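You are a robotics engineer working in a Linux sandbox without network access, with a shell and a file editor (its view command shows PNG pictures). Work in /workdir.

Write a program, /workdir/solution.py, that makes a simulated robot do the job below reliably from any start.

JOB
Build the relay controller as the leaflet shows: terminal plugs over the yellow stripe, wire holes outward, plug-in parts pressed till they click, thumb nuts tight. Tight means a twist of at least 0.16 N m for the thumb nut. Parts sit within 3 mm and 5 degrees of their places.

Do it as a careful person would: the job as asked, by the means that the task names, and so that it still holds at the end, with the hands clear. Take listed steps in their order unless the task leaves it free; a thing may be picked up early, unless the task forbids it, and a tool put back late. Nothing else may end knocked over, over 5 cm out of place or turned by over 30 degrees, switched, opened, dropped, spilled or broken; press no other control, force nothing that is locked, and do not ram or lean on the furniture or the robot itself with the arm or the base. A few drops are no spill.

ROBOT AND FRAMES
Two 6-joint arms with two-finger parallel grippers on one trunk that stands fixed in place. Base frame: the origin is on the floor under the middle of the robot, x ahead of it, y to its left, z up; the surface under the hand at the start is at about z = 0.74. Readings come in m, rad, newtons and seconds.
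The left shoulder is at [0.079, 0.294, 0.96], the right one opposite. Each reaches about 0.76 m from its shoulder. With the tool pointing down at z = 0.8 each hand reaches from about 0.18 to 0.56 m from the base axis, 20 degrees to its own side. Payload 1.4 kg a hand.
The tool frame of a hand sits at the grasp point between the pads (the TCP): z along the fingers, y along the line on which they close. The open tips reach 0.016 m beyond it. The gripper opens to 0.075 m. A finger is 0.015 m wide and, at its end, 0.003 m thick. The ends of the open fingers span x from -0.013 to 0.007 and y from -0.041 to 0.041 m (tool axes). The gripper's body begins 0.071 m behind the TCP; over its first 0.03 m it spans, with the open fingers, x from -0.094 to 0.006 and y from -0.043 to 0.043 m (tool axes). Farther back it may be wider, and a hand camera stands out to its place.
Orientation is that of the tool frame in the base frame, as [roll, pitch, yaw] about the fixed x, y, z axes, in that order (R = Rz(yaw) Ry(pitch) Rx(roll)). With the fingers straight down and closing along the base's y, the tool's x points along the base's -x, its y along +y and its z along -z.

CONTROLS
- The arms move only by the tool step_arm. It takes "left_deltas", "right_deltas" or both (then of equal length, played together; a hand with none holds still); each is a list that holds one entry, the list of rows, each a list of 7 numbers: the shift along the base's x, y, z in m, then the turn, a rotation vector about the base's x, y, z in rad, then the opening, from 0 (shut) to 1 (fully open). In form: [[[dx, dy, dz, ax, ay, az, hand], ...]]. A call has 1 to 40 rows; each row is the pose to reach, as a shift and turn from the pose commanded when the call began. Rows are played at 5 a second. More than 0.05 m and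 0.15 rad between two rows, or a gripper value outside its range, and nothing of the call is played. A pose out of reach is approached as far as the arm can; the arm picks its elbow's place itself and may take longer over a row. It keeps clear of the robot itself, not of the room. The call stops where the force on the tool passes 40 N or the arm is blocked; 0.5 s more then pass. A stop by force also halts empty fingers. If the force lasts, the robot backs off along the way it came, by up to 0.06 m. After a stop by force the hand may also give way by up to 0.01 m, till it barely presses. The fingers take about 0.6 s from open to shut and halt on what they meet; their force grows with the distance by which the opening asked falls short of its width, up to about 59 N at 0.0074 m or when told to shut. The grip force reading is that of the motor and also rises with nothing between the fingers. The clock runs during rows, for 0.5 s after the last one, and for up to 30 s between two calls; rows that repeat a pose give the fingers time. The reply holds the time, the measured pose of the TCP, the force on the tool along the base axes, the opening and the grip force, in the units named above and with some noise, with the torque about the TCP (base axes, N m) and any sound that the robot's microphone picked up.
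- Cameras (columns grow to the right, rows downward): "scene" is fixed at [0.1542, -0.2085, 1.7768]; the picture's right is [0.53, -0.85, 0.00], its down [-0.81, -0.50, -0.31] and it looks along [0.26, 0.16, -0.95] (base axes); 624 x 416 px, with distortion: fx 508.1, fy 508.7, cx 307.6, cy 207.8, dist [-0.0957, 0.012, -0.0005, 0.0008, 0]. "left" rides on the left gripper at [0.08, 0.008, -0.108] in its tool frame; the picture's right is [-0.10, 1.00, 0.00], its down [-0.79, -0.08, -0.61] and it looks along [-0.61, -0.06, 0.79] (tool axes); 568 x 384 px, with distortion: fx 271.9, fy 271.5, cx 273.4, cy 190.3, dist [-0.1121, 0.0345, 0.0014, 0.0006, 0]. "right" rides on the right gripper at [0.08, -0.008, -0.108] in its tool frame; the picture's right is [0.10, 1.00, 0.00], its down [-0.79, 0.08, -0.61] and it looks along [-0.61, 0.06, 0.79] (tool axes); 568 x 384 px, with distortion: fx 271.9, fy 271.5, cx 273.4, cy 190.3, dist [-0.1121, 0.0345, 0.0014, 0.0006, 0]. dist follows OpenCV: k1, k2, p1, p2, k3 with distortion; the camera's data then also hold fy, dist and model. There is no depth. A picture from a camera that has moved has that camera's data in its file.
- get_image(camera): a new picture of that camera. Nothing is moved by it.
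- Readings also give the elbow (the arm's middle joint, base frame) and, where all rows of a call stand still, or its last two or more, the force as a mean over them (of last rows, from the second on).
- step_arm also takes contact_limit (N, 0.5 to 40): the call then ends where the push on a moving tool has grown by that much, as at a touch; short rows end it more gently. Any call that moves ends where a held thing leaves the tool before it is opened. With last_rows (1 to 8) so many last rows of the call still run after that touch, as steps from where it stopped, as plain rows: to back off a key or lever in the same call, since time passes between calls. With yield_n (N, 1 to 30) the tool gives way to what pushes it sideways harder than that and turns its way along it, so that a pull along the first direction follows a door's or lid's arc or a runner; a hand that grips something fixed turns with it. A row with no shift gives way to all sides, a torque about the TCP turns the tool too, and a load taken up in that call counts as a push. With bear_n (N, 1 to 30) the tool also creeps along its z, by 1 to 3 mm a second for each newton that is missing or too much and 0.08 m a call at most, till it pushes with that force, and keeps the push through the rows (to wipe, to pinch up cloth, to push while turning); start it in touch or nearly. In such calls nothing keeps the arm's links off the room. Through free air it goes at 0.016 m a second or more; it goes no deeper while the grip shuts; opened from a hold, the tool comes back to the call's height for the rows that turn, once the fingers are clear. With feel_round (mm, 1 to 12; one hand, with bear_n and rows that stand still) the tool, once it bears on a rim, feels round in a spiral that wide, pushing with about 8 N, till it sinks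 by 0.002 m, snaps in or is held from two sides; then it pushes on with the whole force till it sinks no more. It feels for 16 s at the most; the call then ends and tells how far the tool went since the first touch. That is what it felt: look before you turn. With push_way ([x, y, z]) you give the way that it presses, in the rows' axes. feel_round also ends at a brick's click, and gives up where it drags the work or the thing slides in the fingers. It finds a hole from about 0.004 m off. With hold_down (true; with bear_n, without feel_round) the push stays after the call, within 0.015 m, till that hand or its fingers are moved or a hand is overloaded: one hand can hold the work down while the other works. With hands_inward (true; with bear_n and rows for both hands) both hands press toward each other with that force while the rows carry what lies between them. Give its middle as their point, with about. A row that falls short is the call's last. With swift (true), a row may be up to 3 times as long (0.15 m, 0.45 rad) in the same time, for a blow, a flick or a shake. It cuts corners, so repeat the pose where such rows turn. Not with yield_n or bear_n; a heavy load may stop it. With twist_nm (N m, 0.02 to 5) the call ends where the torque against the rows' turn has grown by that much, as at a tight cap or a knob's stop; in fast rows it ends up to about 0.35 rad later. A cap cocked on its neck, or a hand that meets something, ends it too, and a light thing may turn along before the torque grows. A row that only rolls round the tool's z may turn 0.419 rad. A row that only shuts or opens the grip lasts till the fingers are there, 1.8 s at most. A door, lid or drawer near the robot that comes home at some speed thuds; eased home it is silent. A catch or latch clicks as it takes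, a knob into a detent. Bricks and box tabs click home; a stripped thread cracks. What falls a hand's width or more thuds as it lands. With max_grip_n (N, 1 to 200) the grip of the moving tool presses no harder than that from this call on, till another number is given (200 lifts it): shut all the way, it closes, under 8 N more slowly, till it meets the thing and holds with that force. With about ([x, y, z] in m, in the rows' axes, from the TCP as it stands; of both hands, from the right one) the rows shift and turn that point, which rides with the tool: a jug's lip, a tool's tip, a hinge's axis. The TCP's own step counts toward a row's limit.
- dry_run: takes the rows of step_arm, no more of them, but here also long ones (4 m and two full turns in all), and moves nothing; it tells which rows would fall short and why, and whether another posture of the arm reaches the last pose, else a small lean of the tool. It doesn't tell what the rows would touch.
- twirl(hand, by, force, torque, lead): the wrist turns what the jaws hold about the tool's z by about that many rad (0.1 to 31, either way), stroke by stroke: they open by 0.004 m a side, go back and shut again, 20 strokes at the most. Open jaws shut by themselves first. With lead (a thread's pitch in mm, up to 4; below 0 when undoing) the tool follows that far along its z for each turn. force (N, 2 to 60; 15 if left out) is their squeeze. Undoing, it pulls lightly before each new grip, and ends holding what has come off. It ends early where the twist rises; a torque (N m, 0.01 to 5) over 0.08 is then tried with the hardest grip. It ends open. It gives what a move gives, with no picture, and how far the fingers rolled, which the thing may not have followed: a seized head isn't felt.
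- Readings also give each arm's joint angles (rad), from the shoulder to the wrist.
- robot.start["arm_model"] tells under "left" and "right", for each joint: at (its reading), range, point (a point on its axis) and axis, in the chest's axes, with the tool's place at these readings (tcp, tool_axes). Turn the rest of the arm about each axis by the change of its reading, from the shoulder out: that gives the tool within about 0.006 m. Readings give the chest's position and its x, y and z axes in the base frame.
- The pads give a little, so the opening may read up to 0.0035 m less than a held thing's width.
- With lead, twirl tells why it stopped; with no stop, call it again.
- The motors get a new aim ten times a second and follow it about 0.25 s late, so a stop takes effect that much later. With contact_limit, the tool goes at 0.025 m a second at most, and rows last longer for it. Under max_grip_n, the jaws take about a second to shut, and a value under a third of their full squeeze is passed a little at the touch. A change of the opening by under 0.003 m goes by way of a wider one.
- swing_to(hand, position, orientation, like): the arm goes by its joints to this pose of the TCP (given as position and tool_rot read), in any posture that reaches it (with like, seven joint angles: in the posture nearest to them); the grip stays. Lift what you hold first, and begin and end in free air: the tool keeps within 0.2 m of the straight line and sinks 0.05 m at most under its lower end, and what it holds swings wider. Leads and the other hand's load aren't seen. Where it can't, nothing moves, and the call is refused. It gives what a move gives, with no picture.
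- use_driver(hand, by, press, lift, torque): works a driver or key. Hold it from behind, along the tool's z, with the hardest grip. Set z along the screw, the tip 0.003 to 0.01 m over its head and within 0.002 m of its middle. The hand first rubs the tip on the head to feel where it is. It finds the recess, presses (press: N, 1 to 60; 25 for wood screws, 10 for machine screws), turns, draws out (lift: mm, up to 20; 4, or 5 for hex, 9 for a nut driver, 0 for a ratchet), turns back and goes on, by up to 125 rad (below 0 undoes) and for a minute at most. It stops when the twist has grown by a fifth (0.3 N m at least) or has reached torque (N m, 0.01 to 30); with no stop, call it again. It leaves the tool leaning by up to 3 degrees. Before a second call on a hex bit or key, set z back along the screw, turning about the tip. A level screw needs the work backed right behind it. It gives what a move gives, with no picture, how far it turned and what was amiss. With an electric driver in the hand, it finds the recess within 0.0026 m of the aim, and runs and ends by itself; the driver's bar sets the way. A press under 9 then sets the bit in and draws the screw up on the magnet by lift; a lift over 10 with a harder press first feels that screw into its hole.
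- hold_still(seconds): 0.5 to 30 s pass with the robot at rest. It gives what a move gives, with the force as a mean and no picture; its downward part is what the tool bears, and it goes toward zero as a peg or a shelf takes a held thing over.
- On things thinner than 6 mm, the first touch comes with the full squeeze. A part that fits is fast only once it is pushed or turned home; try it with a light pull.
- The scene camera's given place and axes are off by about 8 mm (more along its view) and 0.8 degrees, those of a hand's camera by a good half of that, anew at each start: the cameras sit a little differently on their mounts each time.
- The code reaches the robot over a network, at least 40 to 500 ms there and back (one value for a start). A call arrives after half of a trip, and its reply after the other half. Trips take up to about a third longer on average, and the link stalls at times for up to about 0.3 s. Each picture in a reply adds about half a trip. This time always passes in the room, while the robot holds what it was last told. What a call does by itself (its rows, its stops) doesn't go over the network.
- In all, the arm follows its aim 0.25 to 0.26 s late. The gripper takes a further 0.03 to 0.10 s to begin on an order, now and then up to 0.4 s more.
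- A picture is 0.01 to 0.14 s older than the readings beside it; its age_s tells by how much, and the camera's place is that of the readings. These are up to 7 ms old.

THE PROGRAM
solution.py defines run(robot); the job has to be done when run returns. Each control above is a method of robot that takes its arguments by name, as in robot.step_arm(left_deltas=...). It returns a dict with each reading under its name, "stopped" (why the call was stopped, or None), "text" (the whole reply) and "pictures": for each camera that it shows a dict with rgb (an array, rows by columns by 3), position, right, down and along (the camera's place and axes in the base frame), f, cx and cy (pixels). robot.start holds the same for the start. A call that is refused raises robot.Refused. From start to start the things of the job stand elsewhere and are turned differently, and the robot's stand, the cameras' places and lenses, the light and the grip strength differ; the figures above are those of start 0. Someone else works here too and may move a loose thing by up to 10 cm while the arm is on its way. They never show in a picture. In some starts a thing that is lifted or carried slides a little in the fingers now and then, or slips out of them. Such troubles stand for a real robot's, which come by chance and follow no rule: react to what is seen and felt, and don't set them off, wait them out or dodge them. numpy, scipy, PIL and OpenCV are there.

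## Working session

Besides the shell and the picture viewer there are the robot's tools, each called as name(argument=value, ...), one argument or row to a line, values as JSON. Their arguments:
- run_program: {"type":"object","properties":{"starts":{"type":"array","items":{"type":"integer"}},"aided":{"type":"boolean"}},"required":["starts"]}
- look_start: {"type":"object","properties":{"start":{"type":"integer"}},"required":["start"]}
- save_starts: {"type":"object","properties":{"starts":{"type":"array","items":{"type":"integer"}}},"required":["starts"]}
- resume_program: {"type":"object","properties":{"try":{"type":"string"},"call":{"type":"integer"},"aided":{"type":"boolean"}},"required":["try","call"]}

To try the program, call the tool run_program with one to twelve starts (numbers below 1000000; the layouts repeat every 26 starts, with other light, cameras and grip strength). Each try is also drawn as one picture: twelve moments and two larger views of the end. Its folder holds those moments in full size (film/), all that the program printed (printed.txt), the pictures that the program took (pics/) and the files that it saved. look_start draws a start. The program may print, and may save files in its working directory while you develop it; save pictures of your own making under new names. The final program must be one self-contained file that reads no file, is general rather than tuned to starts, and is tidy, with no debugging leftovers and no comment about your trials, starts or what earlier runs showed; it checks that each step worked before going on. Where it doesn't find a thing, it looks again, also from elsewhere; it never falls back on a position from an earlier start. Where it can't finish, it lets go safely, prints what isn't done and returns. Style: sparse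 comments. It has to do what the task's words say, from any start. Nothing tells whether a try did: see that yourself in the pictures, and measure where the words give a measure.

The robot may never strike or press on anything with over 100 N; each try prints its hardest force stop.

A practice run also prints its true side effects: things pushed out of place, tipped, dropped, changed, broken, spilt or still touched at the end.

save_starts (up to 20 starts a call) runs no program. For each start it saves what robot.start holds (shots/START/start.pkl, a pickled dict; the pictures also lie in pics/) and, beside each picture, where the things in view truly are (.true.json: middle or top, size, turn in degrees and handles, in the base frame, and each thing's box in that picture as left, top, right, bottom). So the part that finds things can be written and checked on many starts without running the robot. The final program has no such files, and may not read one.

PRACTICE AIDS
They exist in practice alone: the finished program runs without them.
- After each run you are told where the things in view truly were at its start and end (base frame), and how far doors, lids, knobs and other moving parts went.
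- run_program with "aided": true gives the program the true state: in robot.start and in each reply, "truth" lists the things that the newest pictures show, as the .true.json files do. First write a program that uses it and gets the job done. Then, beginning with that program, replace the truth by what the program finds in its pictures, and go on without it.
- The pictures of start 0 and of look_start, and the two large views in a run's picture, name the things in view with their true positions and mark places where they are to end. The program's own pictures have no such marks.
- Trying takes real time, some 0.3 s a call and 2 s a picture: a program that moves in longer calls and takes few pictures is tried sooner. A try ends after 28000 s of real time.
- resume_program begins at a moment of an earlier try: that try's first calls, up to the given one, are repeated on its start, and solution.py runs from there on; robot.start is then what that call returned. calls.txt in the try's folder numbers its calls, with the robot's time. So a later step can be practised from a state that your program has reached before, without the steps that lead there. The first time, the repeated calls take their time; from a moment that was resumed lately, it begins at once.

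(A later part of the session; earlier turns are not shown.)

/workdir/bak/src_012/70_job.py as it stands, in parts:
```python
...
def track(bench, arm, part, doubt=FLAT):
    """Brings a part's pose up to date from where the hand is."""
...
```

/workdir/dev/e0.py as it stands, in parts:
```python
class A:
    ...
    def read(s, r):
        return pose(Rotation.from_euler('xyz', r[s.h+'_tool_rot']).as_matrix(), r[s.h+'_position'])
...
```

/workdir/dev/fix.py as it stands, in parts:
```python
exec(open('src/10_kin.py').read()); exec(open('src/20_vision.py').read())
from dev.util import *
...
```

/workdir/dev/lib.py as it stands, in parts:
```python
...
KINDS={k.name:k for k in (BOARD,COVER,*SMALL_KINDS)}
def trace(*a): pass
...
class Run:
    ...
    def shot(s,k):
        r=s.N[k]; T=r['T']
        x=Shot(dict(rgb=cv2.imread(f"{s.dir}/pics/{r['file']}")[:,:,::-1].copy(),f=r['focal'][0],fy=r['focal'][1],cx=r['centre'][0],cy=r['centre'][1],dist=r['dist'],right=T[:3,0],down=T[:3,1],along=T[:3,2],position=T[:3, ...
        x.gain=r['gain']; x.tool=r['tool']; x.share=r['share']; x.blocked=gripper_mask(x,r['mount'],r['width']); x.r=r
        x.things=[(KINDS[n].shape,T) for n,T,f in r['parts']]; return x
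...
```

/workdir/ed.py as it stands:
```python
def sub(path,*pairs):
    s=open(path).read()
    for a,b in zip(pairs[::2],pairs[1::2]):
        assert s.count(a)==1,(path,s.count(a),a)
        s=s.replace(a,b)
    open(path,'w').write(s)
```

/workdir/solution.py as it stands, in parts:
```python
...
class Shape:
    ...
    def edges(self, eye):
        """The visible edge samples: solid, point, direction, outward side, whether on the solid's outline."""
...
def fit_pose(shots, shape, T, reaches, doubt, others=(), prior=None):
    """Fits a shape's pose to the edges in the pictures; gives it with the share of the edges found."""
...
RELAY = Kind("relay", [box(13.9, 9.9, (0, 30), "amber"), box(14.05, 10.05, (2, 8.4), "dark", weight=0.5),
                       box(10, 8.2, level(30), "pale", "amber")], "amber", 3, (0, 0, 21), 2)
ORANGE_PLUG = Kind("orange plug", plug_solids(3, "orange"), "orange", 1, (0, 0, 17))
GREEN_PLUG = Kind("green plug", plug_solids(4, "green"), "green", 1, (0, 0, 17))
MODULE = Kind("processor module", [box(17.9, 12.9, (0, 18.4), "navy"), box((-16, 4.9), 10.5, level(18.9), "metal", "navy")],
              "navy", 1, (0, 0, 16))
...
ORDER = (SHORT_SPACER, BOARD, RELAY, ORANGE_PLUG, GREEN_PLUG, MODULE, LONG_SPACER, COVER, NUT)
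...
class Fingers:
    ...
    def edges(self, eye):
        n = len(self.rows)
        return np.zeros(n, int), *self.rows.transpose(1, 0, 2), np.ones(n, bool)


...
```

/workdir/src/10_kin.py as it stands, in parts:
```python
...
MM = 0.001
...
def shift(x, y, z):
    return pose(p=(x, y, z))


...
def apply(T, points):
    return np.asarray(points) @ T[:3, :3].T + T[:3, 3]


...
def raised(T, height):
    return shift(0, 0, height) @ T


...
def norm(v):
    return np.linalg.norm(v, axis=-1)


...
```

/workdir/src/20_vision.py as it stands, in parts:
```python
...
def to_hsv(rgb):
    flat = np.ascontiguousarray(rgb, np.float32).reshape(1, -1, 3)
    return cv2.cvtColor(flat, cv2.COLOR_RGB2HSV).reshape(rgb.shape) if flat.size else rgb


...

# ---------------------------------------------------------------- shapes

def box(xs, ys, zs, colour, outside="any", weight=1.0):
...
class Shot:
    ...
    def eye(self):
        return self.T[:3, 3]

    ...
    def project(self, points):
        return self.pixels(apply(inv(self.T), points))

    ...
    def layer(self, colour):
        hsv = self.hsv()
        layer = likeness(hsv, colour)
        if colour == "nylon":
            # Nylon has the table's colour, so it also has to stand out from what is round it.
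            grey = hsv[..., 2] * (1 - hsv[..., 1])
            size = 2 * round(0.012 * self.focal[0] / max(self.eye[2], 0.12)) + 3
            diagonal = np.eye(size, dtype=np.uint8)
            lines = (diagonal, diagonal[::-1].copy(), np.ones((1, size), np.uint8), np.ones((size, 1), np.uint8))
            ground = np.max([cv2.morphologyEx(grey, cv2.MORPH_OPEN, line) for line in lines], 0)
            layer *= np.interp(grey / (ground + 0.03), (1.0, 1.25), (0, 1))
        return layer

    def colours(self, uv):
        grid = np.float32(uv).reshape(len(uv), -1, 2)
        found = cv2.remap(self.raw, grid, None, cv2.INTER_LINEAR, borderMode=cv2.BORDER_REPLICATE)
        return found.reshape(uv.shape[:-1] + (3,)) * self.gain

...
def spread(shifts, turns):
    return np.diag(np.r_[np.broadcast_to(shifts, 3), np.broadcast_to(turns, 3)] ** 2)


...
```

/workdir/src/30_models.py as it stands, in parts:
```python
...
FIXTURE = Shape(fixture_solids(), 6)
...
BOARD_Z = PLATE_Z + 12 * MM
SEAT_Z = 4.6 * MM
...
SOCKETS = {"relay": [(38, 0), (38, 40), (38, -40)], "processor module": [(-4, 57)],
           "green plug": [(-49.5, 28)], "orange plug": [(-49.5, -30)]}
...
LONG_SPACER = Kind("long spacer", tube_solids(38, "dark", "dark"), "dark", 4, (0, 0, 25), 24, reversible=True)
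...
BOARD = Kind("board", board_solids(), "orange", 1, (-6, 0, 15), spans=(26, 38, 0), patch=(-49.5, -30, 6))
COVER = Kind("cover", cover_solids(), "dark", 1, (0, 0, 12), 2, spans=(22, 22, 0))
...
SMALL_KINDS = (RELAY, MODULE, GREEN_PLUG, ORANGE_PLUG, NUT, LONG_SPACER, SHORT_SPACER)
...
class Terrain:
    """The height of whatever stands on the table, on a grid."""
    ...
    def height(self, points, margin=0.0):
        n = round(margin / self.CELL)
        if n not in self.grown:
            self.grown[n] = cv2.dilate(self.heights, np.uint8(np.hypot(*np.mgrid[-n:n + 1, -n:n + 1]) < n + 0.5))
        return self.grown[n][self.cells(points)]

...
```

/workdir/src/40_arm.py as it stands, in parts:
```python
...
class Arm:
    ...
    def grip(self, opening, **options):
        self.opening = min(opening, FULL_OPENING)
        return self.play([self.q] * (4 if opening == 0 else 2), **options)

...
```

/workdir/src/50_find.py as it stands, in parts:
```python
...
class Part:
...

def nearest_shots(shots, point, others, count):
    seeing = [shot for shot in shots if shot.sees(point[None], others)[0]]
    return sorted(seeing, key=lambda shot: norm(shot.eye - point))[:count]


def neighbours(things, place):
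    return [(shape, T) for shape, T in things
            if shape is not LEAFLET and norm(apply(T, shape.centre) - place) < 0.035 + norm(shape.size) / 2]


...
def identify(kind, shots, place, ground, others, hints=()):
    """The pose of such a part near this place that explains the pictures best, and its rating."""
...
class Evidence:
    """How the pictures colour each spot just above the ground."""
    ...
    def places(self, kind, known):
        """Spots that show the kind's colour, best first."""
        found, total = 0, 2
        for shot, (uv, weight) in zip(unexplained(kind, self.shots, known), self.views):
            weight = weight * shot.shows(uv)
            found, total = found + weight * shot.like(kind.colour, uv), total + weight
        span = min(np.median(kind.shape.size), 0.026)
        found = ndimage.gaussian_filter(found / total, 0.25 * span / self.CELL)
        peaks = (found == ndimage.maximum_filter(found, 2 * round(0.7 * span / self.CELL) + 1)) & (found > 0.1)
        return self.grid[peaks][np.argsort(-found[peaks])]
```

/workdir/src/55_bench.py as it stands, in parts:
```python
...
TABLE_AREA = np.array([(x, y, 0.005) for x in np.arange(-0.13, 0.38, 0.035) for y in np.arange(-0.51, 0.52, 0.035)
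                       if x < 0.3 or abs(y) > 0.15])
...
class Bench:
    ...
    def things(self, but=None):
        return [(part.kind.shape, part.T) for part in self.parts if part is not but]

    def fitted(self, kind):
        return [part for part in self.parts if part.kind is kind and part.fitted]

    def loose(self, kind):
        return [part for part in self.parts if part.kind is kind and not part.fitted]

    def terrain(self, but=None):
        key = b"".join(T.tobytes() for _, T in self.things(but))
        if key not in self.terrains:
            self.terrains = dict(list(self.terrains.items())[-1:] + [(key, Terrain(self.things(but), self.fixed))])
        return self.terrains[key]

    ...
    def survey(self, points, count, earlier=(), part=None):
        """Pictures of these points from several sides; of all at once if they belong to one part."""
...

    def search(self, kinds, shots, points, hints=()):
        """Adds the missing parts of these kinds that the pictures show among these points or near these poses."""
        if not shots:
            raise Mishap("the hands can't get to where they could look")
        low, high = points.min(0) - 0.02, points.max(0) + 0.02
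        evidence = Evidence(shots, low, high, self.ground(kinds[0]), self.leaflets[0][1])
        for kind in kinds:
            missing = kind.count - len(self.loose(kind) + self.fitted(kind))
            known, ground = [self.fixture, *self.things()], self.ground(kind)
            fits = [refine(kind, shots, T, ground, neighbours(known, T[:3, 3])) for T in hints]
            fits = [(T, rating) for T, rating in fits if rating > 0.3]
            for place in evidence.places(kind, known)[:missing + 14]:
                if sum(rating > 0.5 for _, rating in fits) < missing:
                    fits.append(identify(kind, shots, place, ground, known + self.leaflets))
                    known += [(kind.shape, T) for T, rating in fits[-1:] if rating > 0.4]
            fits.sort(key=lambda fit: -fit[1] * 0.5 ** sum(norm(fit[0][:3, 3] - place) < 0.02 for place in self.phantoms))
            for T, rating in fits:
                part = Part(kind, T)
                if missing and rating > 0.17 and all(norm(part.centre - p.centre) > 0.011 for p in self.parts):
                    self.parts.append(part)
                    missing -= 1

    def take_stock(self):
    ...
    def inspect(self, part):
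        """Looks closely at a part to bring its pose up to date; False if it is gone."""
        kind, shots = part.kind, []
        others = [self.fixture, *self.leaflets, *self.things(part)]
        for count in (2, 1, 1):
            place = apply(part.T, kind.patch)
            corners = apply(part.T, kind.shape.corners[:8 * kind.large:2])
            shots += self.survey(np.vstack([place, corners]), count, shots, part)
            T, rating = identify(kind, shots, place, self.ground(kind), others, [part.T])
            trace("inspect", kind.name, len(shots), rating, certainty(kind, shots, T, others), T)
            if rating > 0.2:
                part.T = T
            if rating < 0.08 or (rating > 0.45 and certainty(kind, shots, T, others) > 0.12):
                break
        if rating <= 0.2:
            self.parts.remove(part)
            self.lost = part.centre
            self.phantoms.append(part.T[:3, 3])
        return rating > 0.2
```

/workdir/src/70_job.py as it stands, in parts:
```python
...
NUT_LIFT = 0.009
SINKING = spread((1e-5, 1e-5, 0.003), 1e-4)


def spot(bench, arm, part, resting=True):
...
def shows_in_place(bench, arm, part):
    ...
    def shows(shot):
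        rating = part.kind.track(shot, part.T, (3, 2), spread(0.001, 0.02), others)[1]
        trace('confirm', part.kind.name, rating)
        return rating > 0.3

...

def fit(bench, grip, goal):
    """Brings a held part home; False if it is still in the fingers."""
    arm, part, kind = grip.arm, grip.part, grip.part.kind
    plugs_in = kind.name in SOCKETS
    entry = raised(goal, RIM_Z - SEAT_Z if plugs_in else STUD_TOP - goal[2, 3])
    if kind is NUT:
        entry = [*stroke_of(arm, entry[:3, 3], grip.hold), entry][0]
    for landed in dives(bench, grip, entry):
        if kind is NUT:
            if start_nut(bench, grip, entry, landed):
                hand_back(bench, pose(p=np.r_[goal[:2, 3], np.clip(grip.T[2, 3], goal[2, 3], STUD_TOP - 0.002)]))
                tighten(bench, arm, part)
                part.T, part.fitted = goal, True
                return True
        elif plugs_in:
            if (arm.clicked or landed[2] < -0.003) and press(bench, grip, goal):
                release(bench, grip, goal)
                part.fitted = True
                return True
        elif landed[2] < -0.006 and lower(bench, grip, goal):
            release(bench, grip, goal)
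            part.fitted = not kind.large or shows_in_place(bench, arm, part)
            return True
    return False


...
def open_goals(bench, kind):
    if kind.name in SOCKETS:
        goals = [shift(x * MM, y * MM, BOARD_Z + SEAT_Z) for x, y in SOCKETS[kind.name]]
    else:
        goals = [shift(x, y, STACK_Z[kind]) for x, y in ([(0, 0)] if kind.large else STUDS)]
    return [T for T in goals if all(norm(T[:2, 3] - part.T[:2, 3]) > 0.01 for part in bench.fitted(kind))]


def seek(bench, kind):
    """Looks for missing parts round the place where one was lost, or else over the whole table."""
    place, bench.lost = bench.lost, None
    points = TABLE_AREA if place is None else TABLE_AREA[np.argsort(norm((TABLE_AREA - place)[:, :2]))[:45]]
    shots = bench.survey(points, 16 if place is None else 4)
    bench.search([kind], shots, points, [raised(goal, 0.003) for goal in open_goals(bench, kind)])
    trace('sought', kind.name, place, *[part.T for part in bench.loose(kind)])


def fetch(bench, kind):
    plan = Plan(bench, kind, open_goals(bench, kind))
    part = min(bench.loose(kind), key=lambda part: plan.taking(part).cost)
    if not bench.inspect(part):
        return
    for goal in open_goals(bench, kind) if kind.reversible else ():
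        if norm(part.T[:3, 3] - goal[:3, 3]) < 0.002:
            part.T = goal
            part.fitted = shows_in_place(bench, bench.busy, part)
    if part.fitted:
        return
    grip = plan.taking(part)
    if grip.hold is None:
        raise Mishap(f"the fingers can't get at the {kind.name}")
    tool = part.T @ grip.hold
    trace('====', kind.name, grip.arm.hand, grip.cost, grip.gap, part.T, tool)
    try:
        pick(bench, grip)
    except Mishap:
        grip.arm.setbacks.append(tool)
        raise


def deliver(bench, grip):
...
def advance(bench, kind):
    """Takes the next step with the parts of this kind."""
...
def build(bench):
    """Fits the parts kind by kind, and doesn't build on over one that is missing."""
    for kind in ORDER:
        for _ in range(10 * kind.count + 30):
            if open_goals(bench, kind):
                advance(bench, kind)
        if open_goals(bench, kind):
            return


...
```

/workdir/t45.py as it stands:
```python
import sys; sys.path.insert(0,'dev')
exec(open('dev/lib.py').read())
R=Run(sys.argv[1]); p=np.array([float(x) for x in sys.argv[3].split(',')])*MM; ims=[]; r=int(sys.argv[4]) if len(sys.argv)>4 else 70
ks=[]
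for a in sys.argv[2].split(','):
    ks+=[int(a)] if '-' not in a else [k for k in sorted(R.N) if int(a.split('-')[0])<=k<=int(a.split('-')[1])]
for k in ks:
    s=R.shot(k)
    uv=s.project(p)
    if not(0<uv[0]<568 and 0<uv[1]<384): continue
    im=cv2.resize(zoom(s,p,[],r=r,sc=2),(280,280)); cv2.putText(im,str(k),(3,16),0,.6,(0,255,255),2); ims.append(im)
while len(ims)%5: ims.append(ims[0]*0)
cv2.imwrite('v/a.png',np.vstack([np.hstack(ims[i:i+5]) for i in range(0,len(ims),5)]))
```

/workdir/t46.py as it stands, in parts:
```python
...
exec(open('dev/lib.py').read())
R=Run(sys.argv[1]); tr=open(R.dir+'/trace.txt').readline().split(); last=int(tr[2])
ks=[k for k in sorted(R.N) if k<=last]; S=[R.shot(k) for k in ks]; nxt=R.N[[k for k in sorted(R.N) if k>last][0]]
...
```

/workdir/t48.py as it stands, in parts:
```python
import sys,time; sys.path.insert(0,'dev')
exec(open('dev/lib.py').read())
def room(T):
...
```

```bash
cd /workdir; python - <<'E'
from ed import sub
sub('src/20_vision.py',
'''            diagonal = np.eye(size, dtype=np.uint8)
            lines = (diagonal, diagonal[::-1].copy(), np.ones((1, size), np.uint8), np.ones((size, 1), np.uint8))
            ground = np.max([cv2.morphologyEx(grey, cv2.MORPH_OPEN, line) for line in lines], 0)
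            layer *= np.interp(grey / (ground + 0.03), (1.0, 1.25), (0, 1))
''','''            layer *= np.interp(grey / (backdrop(grey, size) + 0.03), (1.0, 1.25), (0, 1))
''',
'''# ---------------------------------------------------------------- shapes
''','''def backdrop(image, size):
    """The image without the bright spots that are shorter than this in every direction."""
    diagonal = np.eye(size, dtype=np.uint8)
    lines = (diagonal, diagonal[::-1].copy(), np.ones((1, size), np.uint8), np.ones((size, 1), np.uint8))
    return np.max([cv2.morphologyEx(image, cv2.MORPH_OPEN, line) for line in lines], 0)


# ---------------------------------------------------------------- shapes
''')
sub('src/50_find.py',
'''        peaks = (found ==''','''        found -= 0.8 * backdrop(found, 17)
        peaks = (found ==''')
E
cat > t49.py <<'E'
import sys,time; sys.path.insert(0,'dev')
exec(open('dev/lib.py').read())
for d in sorted(glob.glob('runs/'+sys.argv[1])):
    R=Run(d[5:]); tr=open(R.dir+'/trace.txt').readline().split(); last=int(tr[2])
    ks=[k for k in sorted(R.N) if k<=last]; S=[R.shot(k) for k in ks]; nxt=R.N[[k for k in sorted(R.N) if k>last][0]]
    floor=Terrain([(FIXTURE,np.eye(4))]); ev=Evidence(S,TABLE_AREA.min(0)-.02,TABLE_AREA.max(0)+.02,floor,nxt['leaflet'])
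    known=[(FIXTURE,np.eye(4))]; out=[]
    for kind in (BOARD,COVER,*SMALL_KINDS):
        P=ev.places(kind,known); mine=[T for n,T,f in nxt['parts'] if n==kind.name]
        if '142' in d and kind is LONG_SPACER: mine[-1]=shift(.153,.095,0)
        rk=[]
        for T in mine:
            dd=norm((P-apply(T,kind.patch))[:,:2]); rk.append(int(np.argmax(dd<.02)) if len(dd) and dd.min()<.02 else None)
        out.append(f"{kind.name[:5]} {rk}/{len(P)}".replace(', ',',')); known+=[(kind.shape,T) for T in mine]
    print(d[5:],*out,flush=True)
E
python t49.py '019*' 2>&1 | cut -c1-250 & python t49.py '015*' 2>&1 | cut -c1-250 > /tmp/o15; wait; cat /tmp/o15
```

```text
019_start130 board [0]/2 cover [0]/39 relay [0,1,2]/4 proce [0]/1 green [0]/1 orang [0]/1 thumb [0,2,1,3]/4 long  [2,3,1,0]/77 short [1,0,3,2]/17
019_start132 board [0]/3 cover [0]/43 relay [1,0,2]/5 proce [0]/1 green [0]/1 orang [0]/2 thumb [0,2,1,3]/4 long  [3,0,2,1]/83 short [0,2,1,3]/14
019_start133 board [1]/2 cover [2]/41 relay [2,1,0]/4 proce [0]/1 green [0]/1 orang [0]/1 thumb [0,1,3,2]/4 long  [1,2,0,3]/77 short [4,0,2,1]/19
019_start136 board [1]/2 cover [1]/41 relay [1,0,2]/3 proce [0]/1 green [0]/1 orang [0]/1 thumb [1,2,0,3]/4 long  [2,0,1,3]/100 short [3,2,1,0]/20
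019_start137 board [1]/3 cover [4]/51 relay [0,2,1]/4 proce [0]/1 green [0]/2 orang [0]/2 thumb [2,0,1,3]/4 long  [0,3,1,2]/101 short [2,3,1,0]/16
019_start139 board [1]/3 cover [0]/50 relay [0,1,2]/5 proce [0]/1 green [0]/1 orang [0]/2 thumb [2,1,0,3]/4 long  [1,0,2,3]/104 short [0,2,1,3]/19
019_start142 board [1]/3 cover [5]/52 relay [0,1,2]/4 proce [0]/1 green [0]/1 orang [0]/2 thumb [1,2,0,3]/4 long  [1,0,2,3]/101 short [0,2,1,3]/19
019_start143 board [1]/2 cover [0]/41 relay [1,2,0]/4 proce [0]/1 green [0]/1 orang [0]/1 thumb [1,3,2,0]/4 long  [0,2,3,1]/89 short [1,0,2,3]/23
019_start146 board [0]/2 cover [0]/42 relay [1,2,0]/4 proce [0]/1 green [0]/1 orang [0]/1 thumb [1,0,3,2]/4 long  [0,1,3,2]/100 short [2,1,3,0]/16
019_start147 board [1]/2 cover [0]/44 relay [0,2,1]/3 proce [0]/1 green [0]/1 orang [0]/2 thumb [0,2,3,1]/4 long  [3,0,2,1]/117 short [2,1,3,0]/25
019_start150 board [1]/2 cover [0]/38 relay [1,2,0]/4 proce [0]/1 green [0]/1 orang [0]/1 thumb [1,3,2,0]/4 long  [3,2,0,1]/97 short [3,0,2,1]/15
019_start151 board [0]/2 cover [0]/42 relay [2,0,1]/4 proce [0]/1 green [0]/1 orang [0]/2 thumb [0,1,3,2]/4 long  [3,0,1,2]/93 short [0,2,3,1]/20
015_start1 board [1]/3 cover [0]/41 relay [2,0,1]/5 proce [0]/1 green [0]/1 orang [0]/2 thumb [2,0,1,3]/4 long  [0,3,2,1]/90 short [3,2,0,1]/15
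015_start12 board [1]/3 cover [0]/47 relay [1,0,2]/5 proce [0]/1 green [0]/1 orang [0]/2 thumb [1,2,0,3]/4 long  [2,1,3,0]/89 short [1,3,0,2]/22
015_start13 board [1]/2 cover [0]/36 relay [1,0,2]/3 proce [0]/1 green [0]/1 orang [0]/1 thumb [1,3,0,2]/4 long  [1,3,2,0]/93 short [0,3,1,2]/42
015_start14 board [0]/2 cover [0]/47 relay [2,0,1]/4 proce [0]/1 green [0]/1 orang [0]/2 thumb [3,0,2,1]/4 long  [3,1,2,0]/103 short [1,0,5,3]/18
015_start18 board [0]/2 cover [0]/47 relay [0,1,2]/3 proce [0]/1 green [0]/1 orang [0]/1 thumb [3,2,0,1]/4 long  [3,1,0,2]/98 short [0,2,1,3]/32
015_start20 board [1]/2 cover [0]/43 relay [2,1,0]/5 proce [0]/1 green [0]/1 orang [0]/1 thumb [3,1,2,0]/4 long  [0,2,1,3]/99 short [1,3,2,0]/14
015_start24 board [0]/2 cover [0]/41 relay [0,2,1]/4 proce [0]/1 green [0]/1 orang [0]/2 thumb [2,1,3,0]/4 long  [1,0,3,2]/87 short [1,3,2,0]/25
015_start25 board [1]/3 cover [0]/48 relay [1,0,2]/5 proce [0]/1 green [0]/1 orang [0]/2 thumb [1,2,0,3]/4 long  [0,1,2,3]/118 short [1,2,0,3]/31
015_start3 board [0]/2 cover [3]/47 relay [2,1,0]/4 proce [0]/1 green [0]/1 orang [0]/1 thumb [2,0,3,1]/4 long  [2,0,3,1]/106 short [2,3,1,0]/31
015_start4 board [0]/2 cover [5]/45 relay [0,2,1]/4 proce [0]/1 green [0]/1 orang [0]/1 thumb [2,3,0,1]/4 long  [4,3,2,0]/107 short [1,0,2,4]/14
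015_start5 board [0]/2 cover [0]/36 relay [0,1,2]/4 proce [0]/1 green [0]/1 orang [0]/1 thumb [0,2,3,1]/4 long  [0,3,2,1]/86 short [1,2,0,3]/21
015_start7 board [1]/3 cover [1]/42 relay [2,0,1]/4 proce [0]/1 green [0]/1 orang [0]/2 thumb [2,0,1,3]/4 long  [0,3,1,2]/101 short [1,3,2,0]/15
```

```bash
cd /workdir; python - <<'E'
from ed import sub
sub('src/55_bench.py',
'''    def terrain(self, but=None):''','''    def missing(self, kind):
        return kind.count - sum(part.kind is kind for part in self.parts)

    def terrain(self, but=None):''',
'''    def search(self, kinds, shots, points, hints=()):''','''    def search(self, kinds, shots, points, hints=(), least=0.17):''',
'''            missing = kind.count - len(self.loose(kind) + self.fitted(kind))
            known, ground = [self.fixture, *self.things()], self.ground(kind)
''','''            known, ground, missing = [self.fixture, *self.things()], self.ground(kind), self.missing(kind)
''',
'''                    fits.append(identify(kind, shots, place, ground, known + self.leaflets))
                    known += [(kind.shape, T) for T, rating in fits[-1:] if rating > 0.4]
''','''                    T, rating = identify(kind, shots, place, ground, known + self.leaflets)
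                    rating *= 0.4 if sunk(kind, T, ground) else 1
                    fits += [(T, rating)] if rating > least else []
                    known += [(kind.shape, T)] if rating > 0.4 else []
''',
'''            for T, rating in fits:
                part = Part(kind, T)
                if missing and rating > 0.17 and all(norm(part.centre - p.centre) > 0.011 for p in self.parts):
                    self.parts.append(part)
                    missing -= 1
''','''            for part in (Part(kind, T) for T, _ in fits):
                if self.missing(kind) and all(norm(part.centre - other.centre) > 0.011 for other in self.parts):
                    self.parts.append(part)
''',
'''        if rating <= 0.2:
            self.parts.remove(part)
            self.lost = part.centre
            self.phantoms.append(part.T[:3, 3])
        return rating > 0.2
''','''        if rating <= 0.2:
            self.forget(part)
        return rating > 0.2

    def forget(self, part):
        """Gives a part up as lost, or as something else that was taken for it."""
        self.parts.remove(part)
        self.lost = part.centre
        self.phantoms.append(part.T[:3, 3])
''')
sub('src/50_find.py',
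'''def nearest_shots(''','''def sunk(kind, T, ground):
    centre = apply(T, kind.shape.centre)
    return centre[2] < ground.height(centre) + 0.002 and not kind.large


def nearest_shots(''')
sub('src/70_job.py',
'''    """Looks for missing parts round the place where one was lost, or else over the whole table."""
    place, bench.lost = bench.lost, None
    points = TABLE_AREA if place is None else TABLE_AREA[np.argsort(norm((TABLE_AREA - place)[:, :2]))[:45]]
    shots = bench.survey(points, 16 if place is None else 4)
    bench.search([kind], shots, points, [raised(goal, 0.003) for goal in open_goals(bench, kind)])
    trace('sought', kind.name, place, *[part.T for part in bench.loose(kind)])
''','''    """Looks for missing parts round the place where one was lost, and then over the whole table."""
    place, bench.lost, shots = bench.lost, None, []
    hints = [raised(goal, 0.003) for goal in open_goals(bench, kind)]
    if place is not None:
        near = TABLE_AREA[np.argsort(norm((TABLE_AREA - place)[:, :2]))[:45]]
        shots = bench.survey(near, 4)
        bench.search([kind], shots, near, hints, least=0.45)
    if bench.missing(kind):
        shots += bench.survey(TABLE_AREA, 16)
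        bench.search([kind], shots, TABLE_AREA, hints)
    trace('sought', kind.name, place, len(shots), *[part.T for part in bench.loose(kind)])
''',
'''    if grip.hold is None:
        raise Mishap''','''    if grip.hold is None:
        bench.forget(part)
        raise Mishap''',
'''        grip.arm.setbacks.append(tool)
        raise
''','''        grip.arm.setbacks.append(tool)
        bench.phantoms.append(part.T[:3, 3])
        raise
''')
E
cat > t50.py <<'E'
import sys,time; sys.path.insert(0,'dev')
exec(open('dev/lib.py').read())
import collections
out=collections.defaultdict(list)
for d in sorted(glob.glob('runs/'+sys.argv[1])):
    R=Run(d[5:]); n=0
    for k in sorted(R.N):
        r=R.N[k]; P=r['parts']
        if r['width']<.07 or r['share']<.35 or not any(n=='board' and f for n,T,f in P) or any(n=='cover' and f for n,T,f in P): continue
        if norm(r['T'][:3,3])>.36: continue
        if '151' in d and k>440: continue
        s=R.shot(k)
        for name,pl in SOCKETS.items():
            kind=KINDS[name]
            for x,y in pl:
                G=shift(x*MM,y*MM,BOARD_Z+SEAT_Z); there=[T for n,T,f in P if n==name and f and norm(T[:3,3]-G[:3,3])<.005]
                oth=[(KINDS[n].shape,T) for n,T,f in P if not any(T is U for U in there)]; others=neighbours([(FIXTURE,np.eye(4)),*oth],G[:3,3])
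                if s.shows(s.project(apply(G,kind.paint.points))).mean()<.9: continue
                T,rt=kind.track(s,G,(3,2),spread(.001,.02),others); out[name,bool(there)].append(rt)
for k,v in sorted(out.items()): print(k,len(v),np.percentile(v,[0,2,10,50,90,98,100]))
E
python t50.py '019*'
```

```text
('green plug', False) 22 [0.02 0.02 0.02 0.06 0.15 0.34 0.34]
('green plug', True) 141 [0.38 0.5  0.74 0.95 1.08 1.12 1.19]
('orange plug', False) 15 [0.   0.   0.01 0.04 0.08 0.16 0.19]
('orange plug', True) 144 [0.35 0.5  0.63 0.92 1.08 1.21 1.23]
('processor module', False) 36 [0. 0. 0. 0. 0. 0. 0.]
('processor module', True) 112 [0.02 0.04 0.06 0.2  0.69 0.73 0.92]
('relay', False) 32 [0.   0.   0.   0.   0.   0.01 0.01]
('relay', True) 355 [0.01 0.13 0.18 0.38 0.62 0.75 0.87]
```

```bash
cd /workdir; sed -i 's/T,rt=kind.track(s,G,(3,2),spread(.001,.02),others); out\[name,bool(there)\].append(rt)/T,sh=fit_pose([s],kind.shape,G,(3,2),spread(.001,.02),others); a,b=kind.paint.score([s],T[None],others); out[name,"share",bool(there)].append(sh); out[name,"colour",bool(there)].append(a[0]\/(b[0]+20)); out[name,"contrast",bool(there)].append(kind.paint.contrast([s],T,others)); out[name,"off",bool(there)].append(1e3*norm(T[:3,3]-G[:3,3])); name[0]=="p" and there and a[0]<.2*b[0] and print(d[5:],k,end="; ")/' t50.py; python t50.py '019*'
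```

```text
019_start142 749; 019_start142 752; 019_start142 773; 019_start142 958; 019_start142 1078; 019_start142 1089; 019_start142 1092; 019_start142 1096; 019_start142 1113; 019_start142 1123; 019_start142 1294; 019_start142 1378; 019_start142 1394; 019_start143 528; ('green plug', 'colour', False) 22 [0.39 0.41 0.45 0.64 0.89 0.93 0.93]
('green plug', 'colour', True) 141 [0.75 0.85 0.89 0.96 0.99 0.99 0.99]
('green plug', 'contrast', False) 22 [-0.08 -0.08 -0.07  0.01  0.15  0.24  0.3 ]
('green plug', 'contrast', True) 141 [-0.05  0.02  0.17  0.33  0.37  0.38  0.38]
('green plug', 'off', False) 22 [0.03 0.08 0.15 0.41 0.77 0.86 0.87]
('green plug', 'off', True) 141 [0.12 0.19 0.28 0.69 1.09 1.29 1.65]
('green plug', 'share', False) 22 [0.03 0.03 0.04 0.09 0.19 0.37 0.38]
('green plug', 'share', True) 141 [0.26 0.51 0.57 0.67 0.75 0.78 0.8 ]
('orange plug', 'colour', False) 15 [0.25 0.28 0.35 0.55 0.65 0.66 0.66]
('orange plug', 'colour', True) 144 [0.77 0.8  0.88 0.94 0.97 0.98 0.98]
('orange plug', 'contrast', False) 15 [-0.06 -0.06 -0.05  0.06  0.11  0.26  0.32]
('orange plug', 'contrast', True) 144 [-0.04  0.    0.07  0.33  0.37  0.38  0.38]
('orange plug', 'off', False) 15 [0.02 0.05 0.15 0.37 0.64 0.65 0.65]
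('orange plug', 'off', True) 144 [0.07 0.12 0.24 0.63 0.97 1.28 1.37]
('orange plug', 'share', False) 15 [0.   0.01 0.02 0.07 0.11 0.22 0.26]
('orange plug', 'share', True) 144 [0.44 0.52 0.59 0.67 0.75 0.8  0.82]
('processor module', 'colour', False) 36 [0.01 0.01 0.01 0.05 0.11 0.16 0.16]
('processor module', 'colour', True) 112 [0.08 0.09 0.19 0.36 0.73 0.79 0.93]
('processor module', 'contrast', False) 36 [-0.09 -0.09  0.05  0.15  0.28  0.34  0.35]
('processor module', 'contrast', True) 112 [0.   0.   0.15 0.32 0.38 0.38 0.39]
('processor module', 'off', False) 36 [0. 0. 0. 0. 0. 0. 0.]
('processor module', 'off', True) 112 [0.2  0.22 0.38 0.85 1.06 1.47 2.28]
('processor module', 'share', False) 36 [0. 0. 0. 0. 0. 0. 0.]
('processor module', 'share', True) 112 [0.12 0.14 0.22 0.46 0.73 0.74 0.77]
('relay', 'colour', False) 32 [0.   0.   0.   0.   0.17 0.2  0.21]
('relay', 'colour', True) 355 [0.29 0.46 0.57 0.76 0.92 0.97 0.98]
('relay', 'contrast', False) 32 [0. 0. 0. 0. 0. 0. 0.]
('relay', 'contrast', True) 355 [0. 0. 0. 0. 0. 0. 0.]
('relay', 'off', False) 32 [0.   0.   0.11 0.36 0.76 0.89 0.95]
('relay', 'off', True) 355 [0.07 0.16 0.26 0.65 1.23 1.66 2.07]
('relay', 'share', False) 32 [0.   0.   0.01 0.03 0.04 0.05 0.05]
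('relay', 'share', True) 355 [0.03 0.23 0.3  0.53 0.71 0.81 0.91]
```

```bash
cd /workdir; python t45.py 019_start142 749,752,773,958,1078,1089,1092,1096,1113,1123 -4,57,30 50; python - <<'E'
import sys,time; sys.path.insert(0,'dev')
exec(open('dev/lib.py').read())
R=Run('019_start142'); G=shift(-4*MM,57*MM,BOARD_Z+SEAT_Z)
for k in (749,773,1089):
    s=R.shot(k); print(s.gain*255, to_hsv(s.colours(s.project(apply(G,np.array([[12,0,18.4],[-5,0,19],[-17.9,0,12],[0,-12.9,12]])*MM)))))
E
```

```text
[1.25 1.3  1.32] [[ 35.76   0.17   0.73]
 [201.51   0.09   1.18]
 [209.26   0.1    1.2 ]
 [205.62   1.     0.06]]
[1.15 1.21 1.24] [[299.17   0.05   0.59]
 [208.31   0.03   0.75]
 [216.74   0.9    0.18]
 [204.69   0.79   0.06]]
[1.23 1.3  1.31] [[236.63   0.22   0.52]
 [200.36   0.06   0.52]
 [213.77   0.85   0.2 ]
 [198.4    0.91   0.06]]
```

View /workdir/v/a.png

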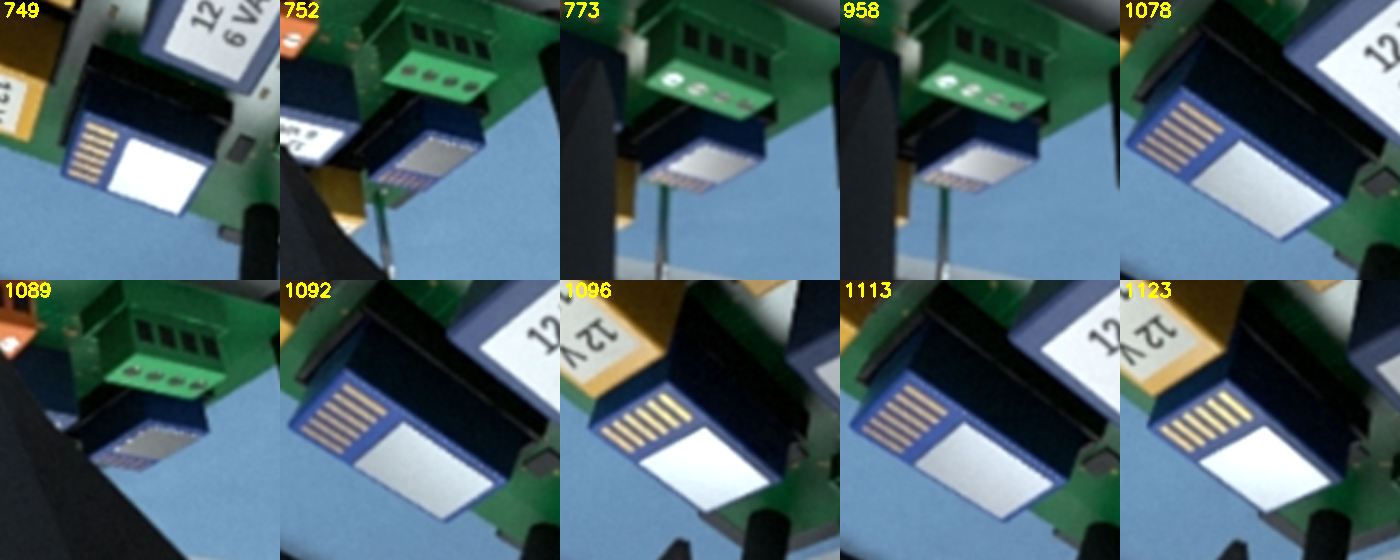

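```bash
cd /workdir; python - <<'E'
from ed import sub
sub('src/70_job.py',
'''def fit(bench, grip, goal):''','''def check_sockets(bench):
    """Looks whether all that has been plugged in is still there. A plug's empty socket shows some of the plug's edges."""
    def shows(part, shot):
        others = neighbours([bench.fixture, *bench.things(part)], part.centre)
        share = fit_pose([shot], part.kind.shape, part.T, (3, 2), SEATED, others)[1]
        trace('check', part.kind.name, share)
        return share > (0.4 if part.kind in (GREEN_PLUG, ORANGE_PLUG) else 0.12)

    shots = []
    for part in bench.parts:
        if part.fitted and part.kind.name in SOCKETS and not any(shows(part, shot) for shot in shots):
            shots += bench.survey(part.centre[None], 2, shots, part)
            part.fitted = any(shows(part, shot) for shot in shots)


def fit(bench, grip, goal):''',
'''        rating = part.kind.track(shot, part.T, (3, 2), spread(0.001, 0.02), others)[1]''',
'''        rating = part.kind.track(shot, part.T, (3, 2), SEATED, others)[1]''',
'''SINKING = spread((1e-5, 1e-5, 0.003), 1e-4)
''','''SINKING = spread((1e-5, 1e-5, 0.003), 1e-4)
SEATED = spread(0.001, 0.02)
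''',
'''    for kind in ORDER:
        for _ in range(10 * kind.count + 30):
            if open_goals(bench, kind):
                advance(bench, kind)
        if open_goals(bench, kind):
            return
''','''    patience = {kind: 10 * kind.count + 30 for kind in ORDER}
    while True:
        kind = next((kind for kind in ORDER if open_goals(bench, kind)), None)
        if kind is None or not patience[kind]:
            return
        patience[kind] -= 1
        advance(bench, kind)
        if kind in (RELAY, MODULE, LONG_SPACER) and not open_goals(bench, kind):
            check_sockets(bench)
''')
E
cat t30.py | head -40; cat src/*.py dev/log.py > solution.py; python -c "import solution"; time python t30.py '019*' 2>&1 | cut -c1-250 | tail -30
```

```text
exec(open('t10.py').read().split('for d in sorted')[0])
import warnings; warnings.filterwarnings('ignore')
def mock(name):
    R=Run(name); st=int(name.split('start')[1])%26; r=[r for k,r in sorted(R.N.items()) if len(r['parts'])>10][0]
    b=Bench.__new__(Bench); b.parts=[Part(KINDS[n],T) for n,T,f in r['parts']]; b.terrains={}; b.fixture=(FIXTURE,np.eye(4)); b.floor=Terrain([b.fixture]); b.fixed=Terrain([(LEAFLET,r['leaflet'])],b.floor); b.arms=[]
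    for h in HANDS:
        a=Arm.__new__(Arm); a.hand=h; a.calibration=Calibration(h,shift(*TRUE_SITE[st],.748)); a.setbacks=[]; b.arms.append(a)
    return b
if __name__=='__main__':
  for d in sum([sorted(glob.glob(f'runs/{a}')) for a in sys.argv[1:]],[]):
    b=mock(d[5:]); out=d[-7:]+' %d: '%len(b.parts); first={}
    for kind in ORDER:
        plan=Plan(b,kind,goals(kind))
        for p in b.loose(kind): first[p]=plan.taking(p).cost
    for kind in ORDER:
        Gs=goals(kind)
        for it in range(12):
            if not b.loose(kind): break
            plan=Plan(b,kind,Gs); g=min((plan.taking(p) for p in b.loose(kind)),key=lambda g:g.cost); p=g.part; f=first.pop(p,None)
            if not np.isfinite(g.cost): out+=f'\n   NOGRIP {kind.name} {fmt(p.T)} first {f:.1f}\n'; b.parts.remove(p); continue
            b.parts.remove(p); goal,c=plan.fitting(g.arm,g.hold,g.span,b.terrain())
            if f is not None and (g.cost>7 or g.cost>f+1.5): out+='%s(%d,%d) %.0f/%.0f  '%(kind.name[0].upper(),*p.centre[:2]*1e3,f,g.cost)
            T,rest,c2=plan.leaving(g) if c>REGRIP_COST else (0,0,np.inf)
            if goal is not None and c<=c2: p.T=goal; p.fitted=True; Gs=[G for G in Gs if norm(G[:2,3]-goal[:2,3])>.01]
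            elif T is None: out+='NOLEAVE '; continue
            else: p.T=tidied(kind,rest)
            b.parts.append(p)
    print(out)
tart130 20: R(226,93) 11/11  
tart132 20: T(-107,81) 2/4  T(219,-284) 25/25  
tart133 20: R(216,-100) 12/14  O(118,415) 11/10  T(214,79) 7/7  
tart136 20: O(223,12) 15/14  
tart137 20: S(225,-62) 11/11  O(141,345) 18/14  T(213,168) 26/26  
tart139 20: P(-113,-56) 13/15  T(221,-160) 25/25  
tart142 20: S(284,-251) 7/7  R(-121,126) 10/9  G(156,150) 17/16  L(-145,-181) 22/22  
tart143 20: O(220,153) 11/11  
tart146 20: S(244,-358) 8/8  R(193,24) 5/8  P(218,229) 8/7  
tart147 20: S(195,-396) 11/11  P(-112,-18) 1/4  
tart150 20: 
tart151 20: R(177,403) 3/5  P(200,-52) 1/3  
real	2m17.676s
user	2m14.699s
sys	0m3.077s
```

```bash
cd /workdir; cp -r src bak/src_020; cat src/*.py dev/log.py > solution.py; df -h . | tail -1
```

```text
/dev/vda        252G  6.7G   75G   9% /
```

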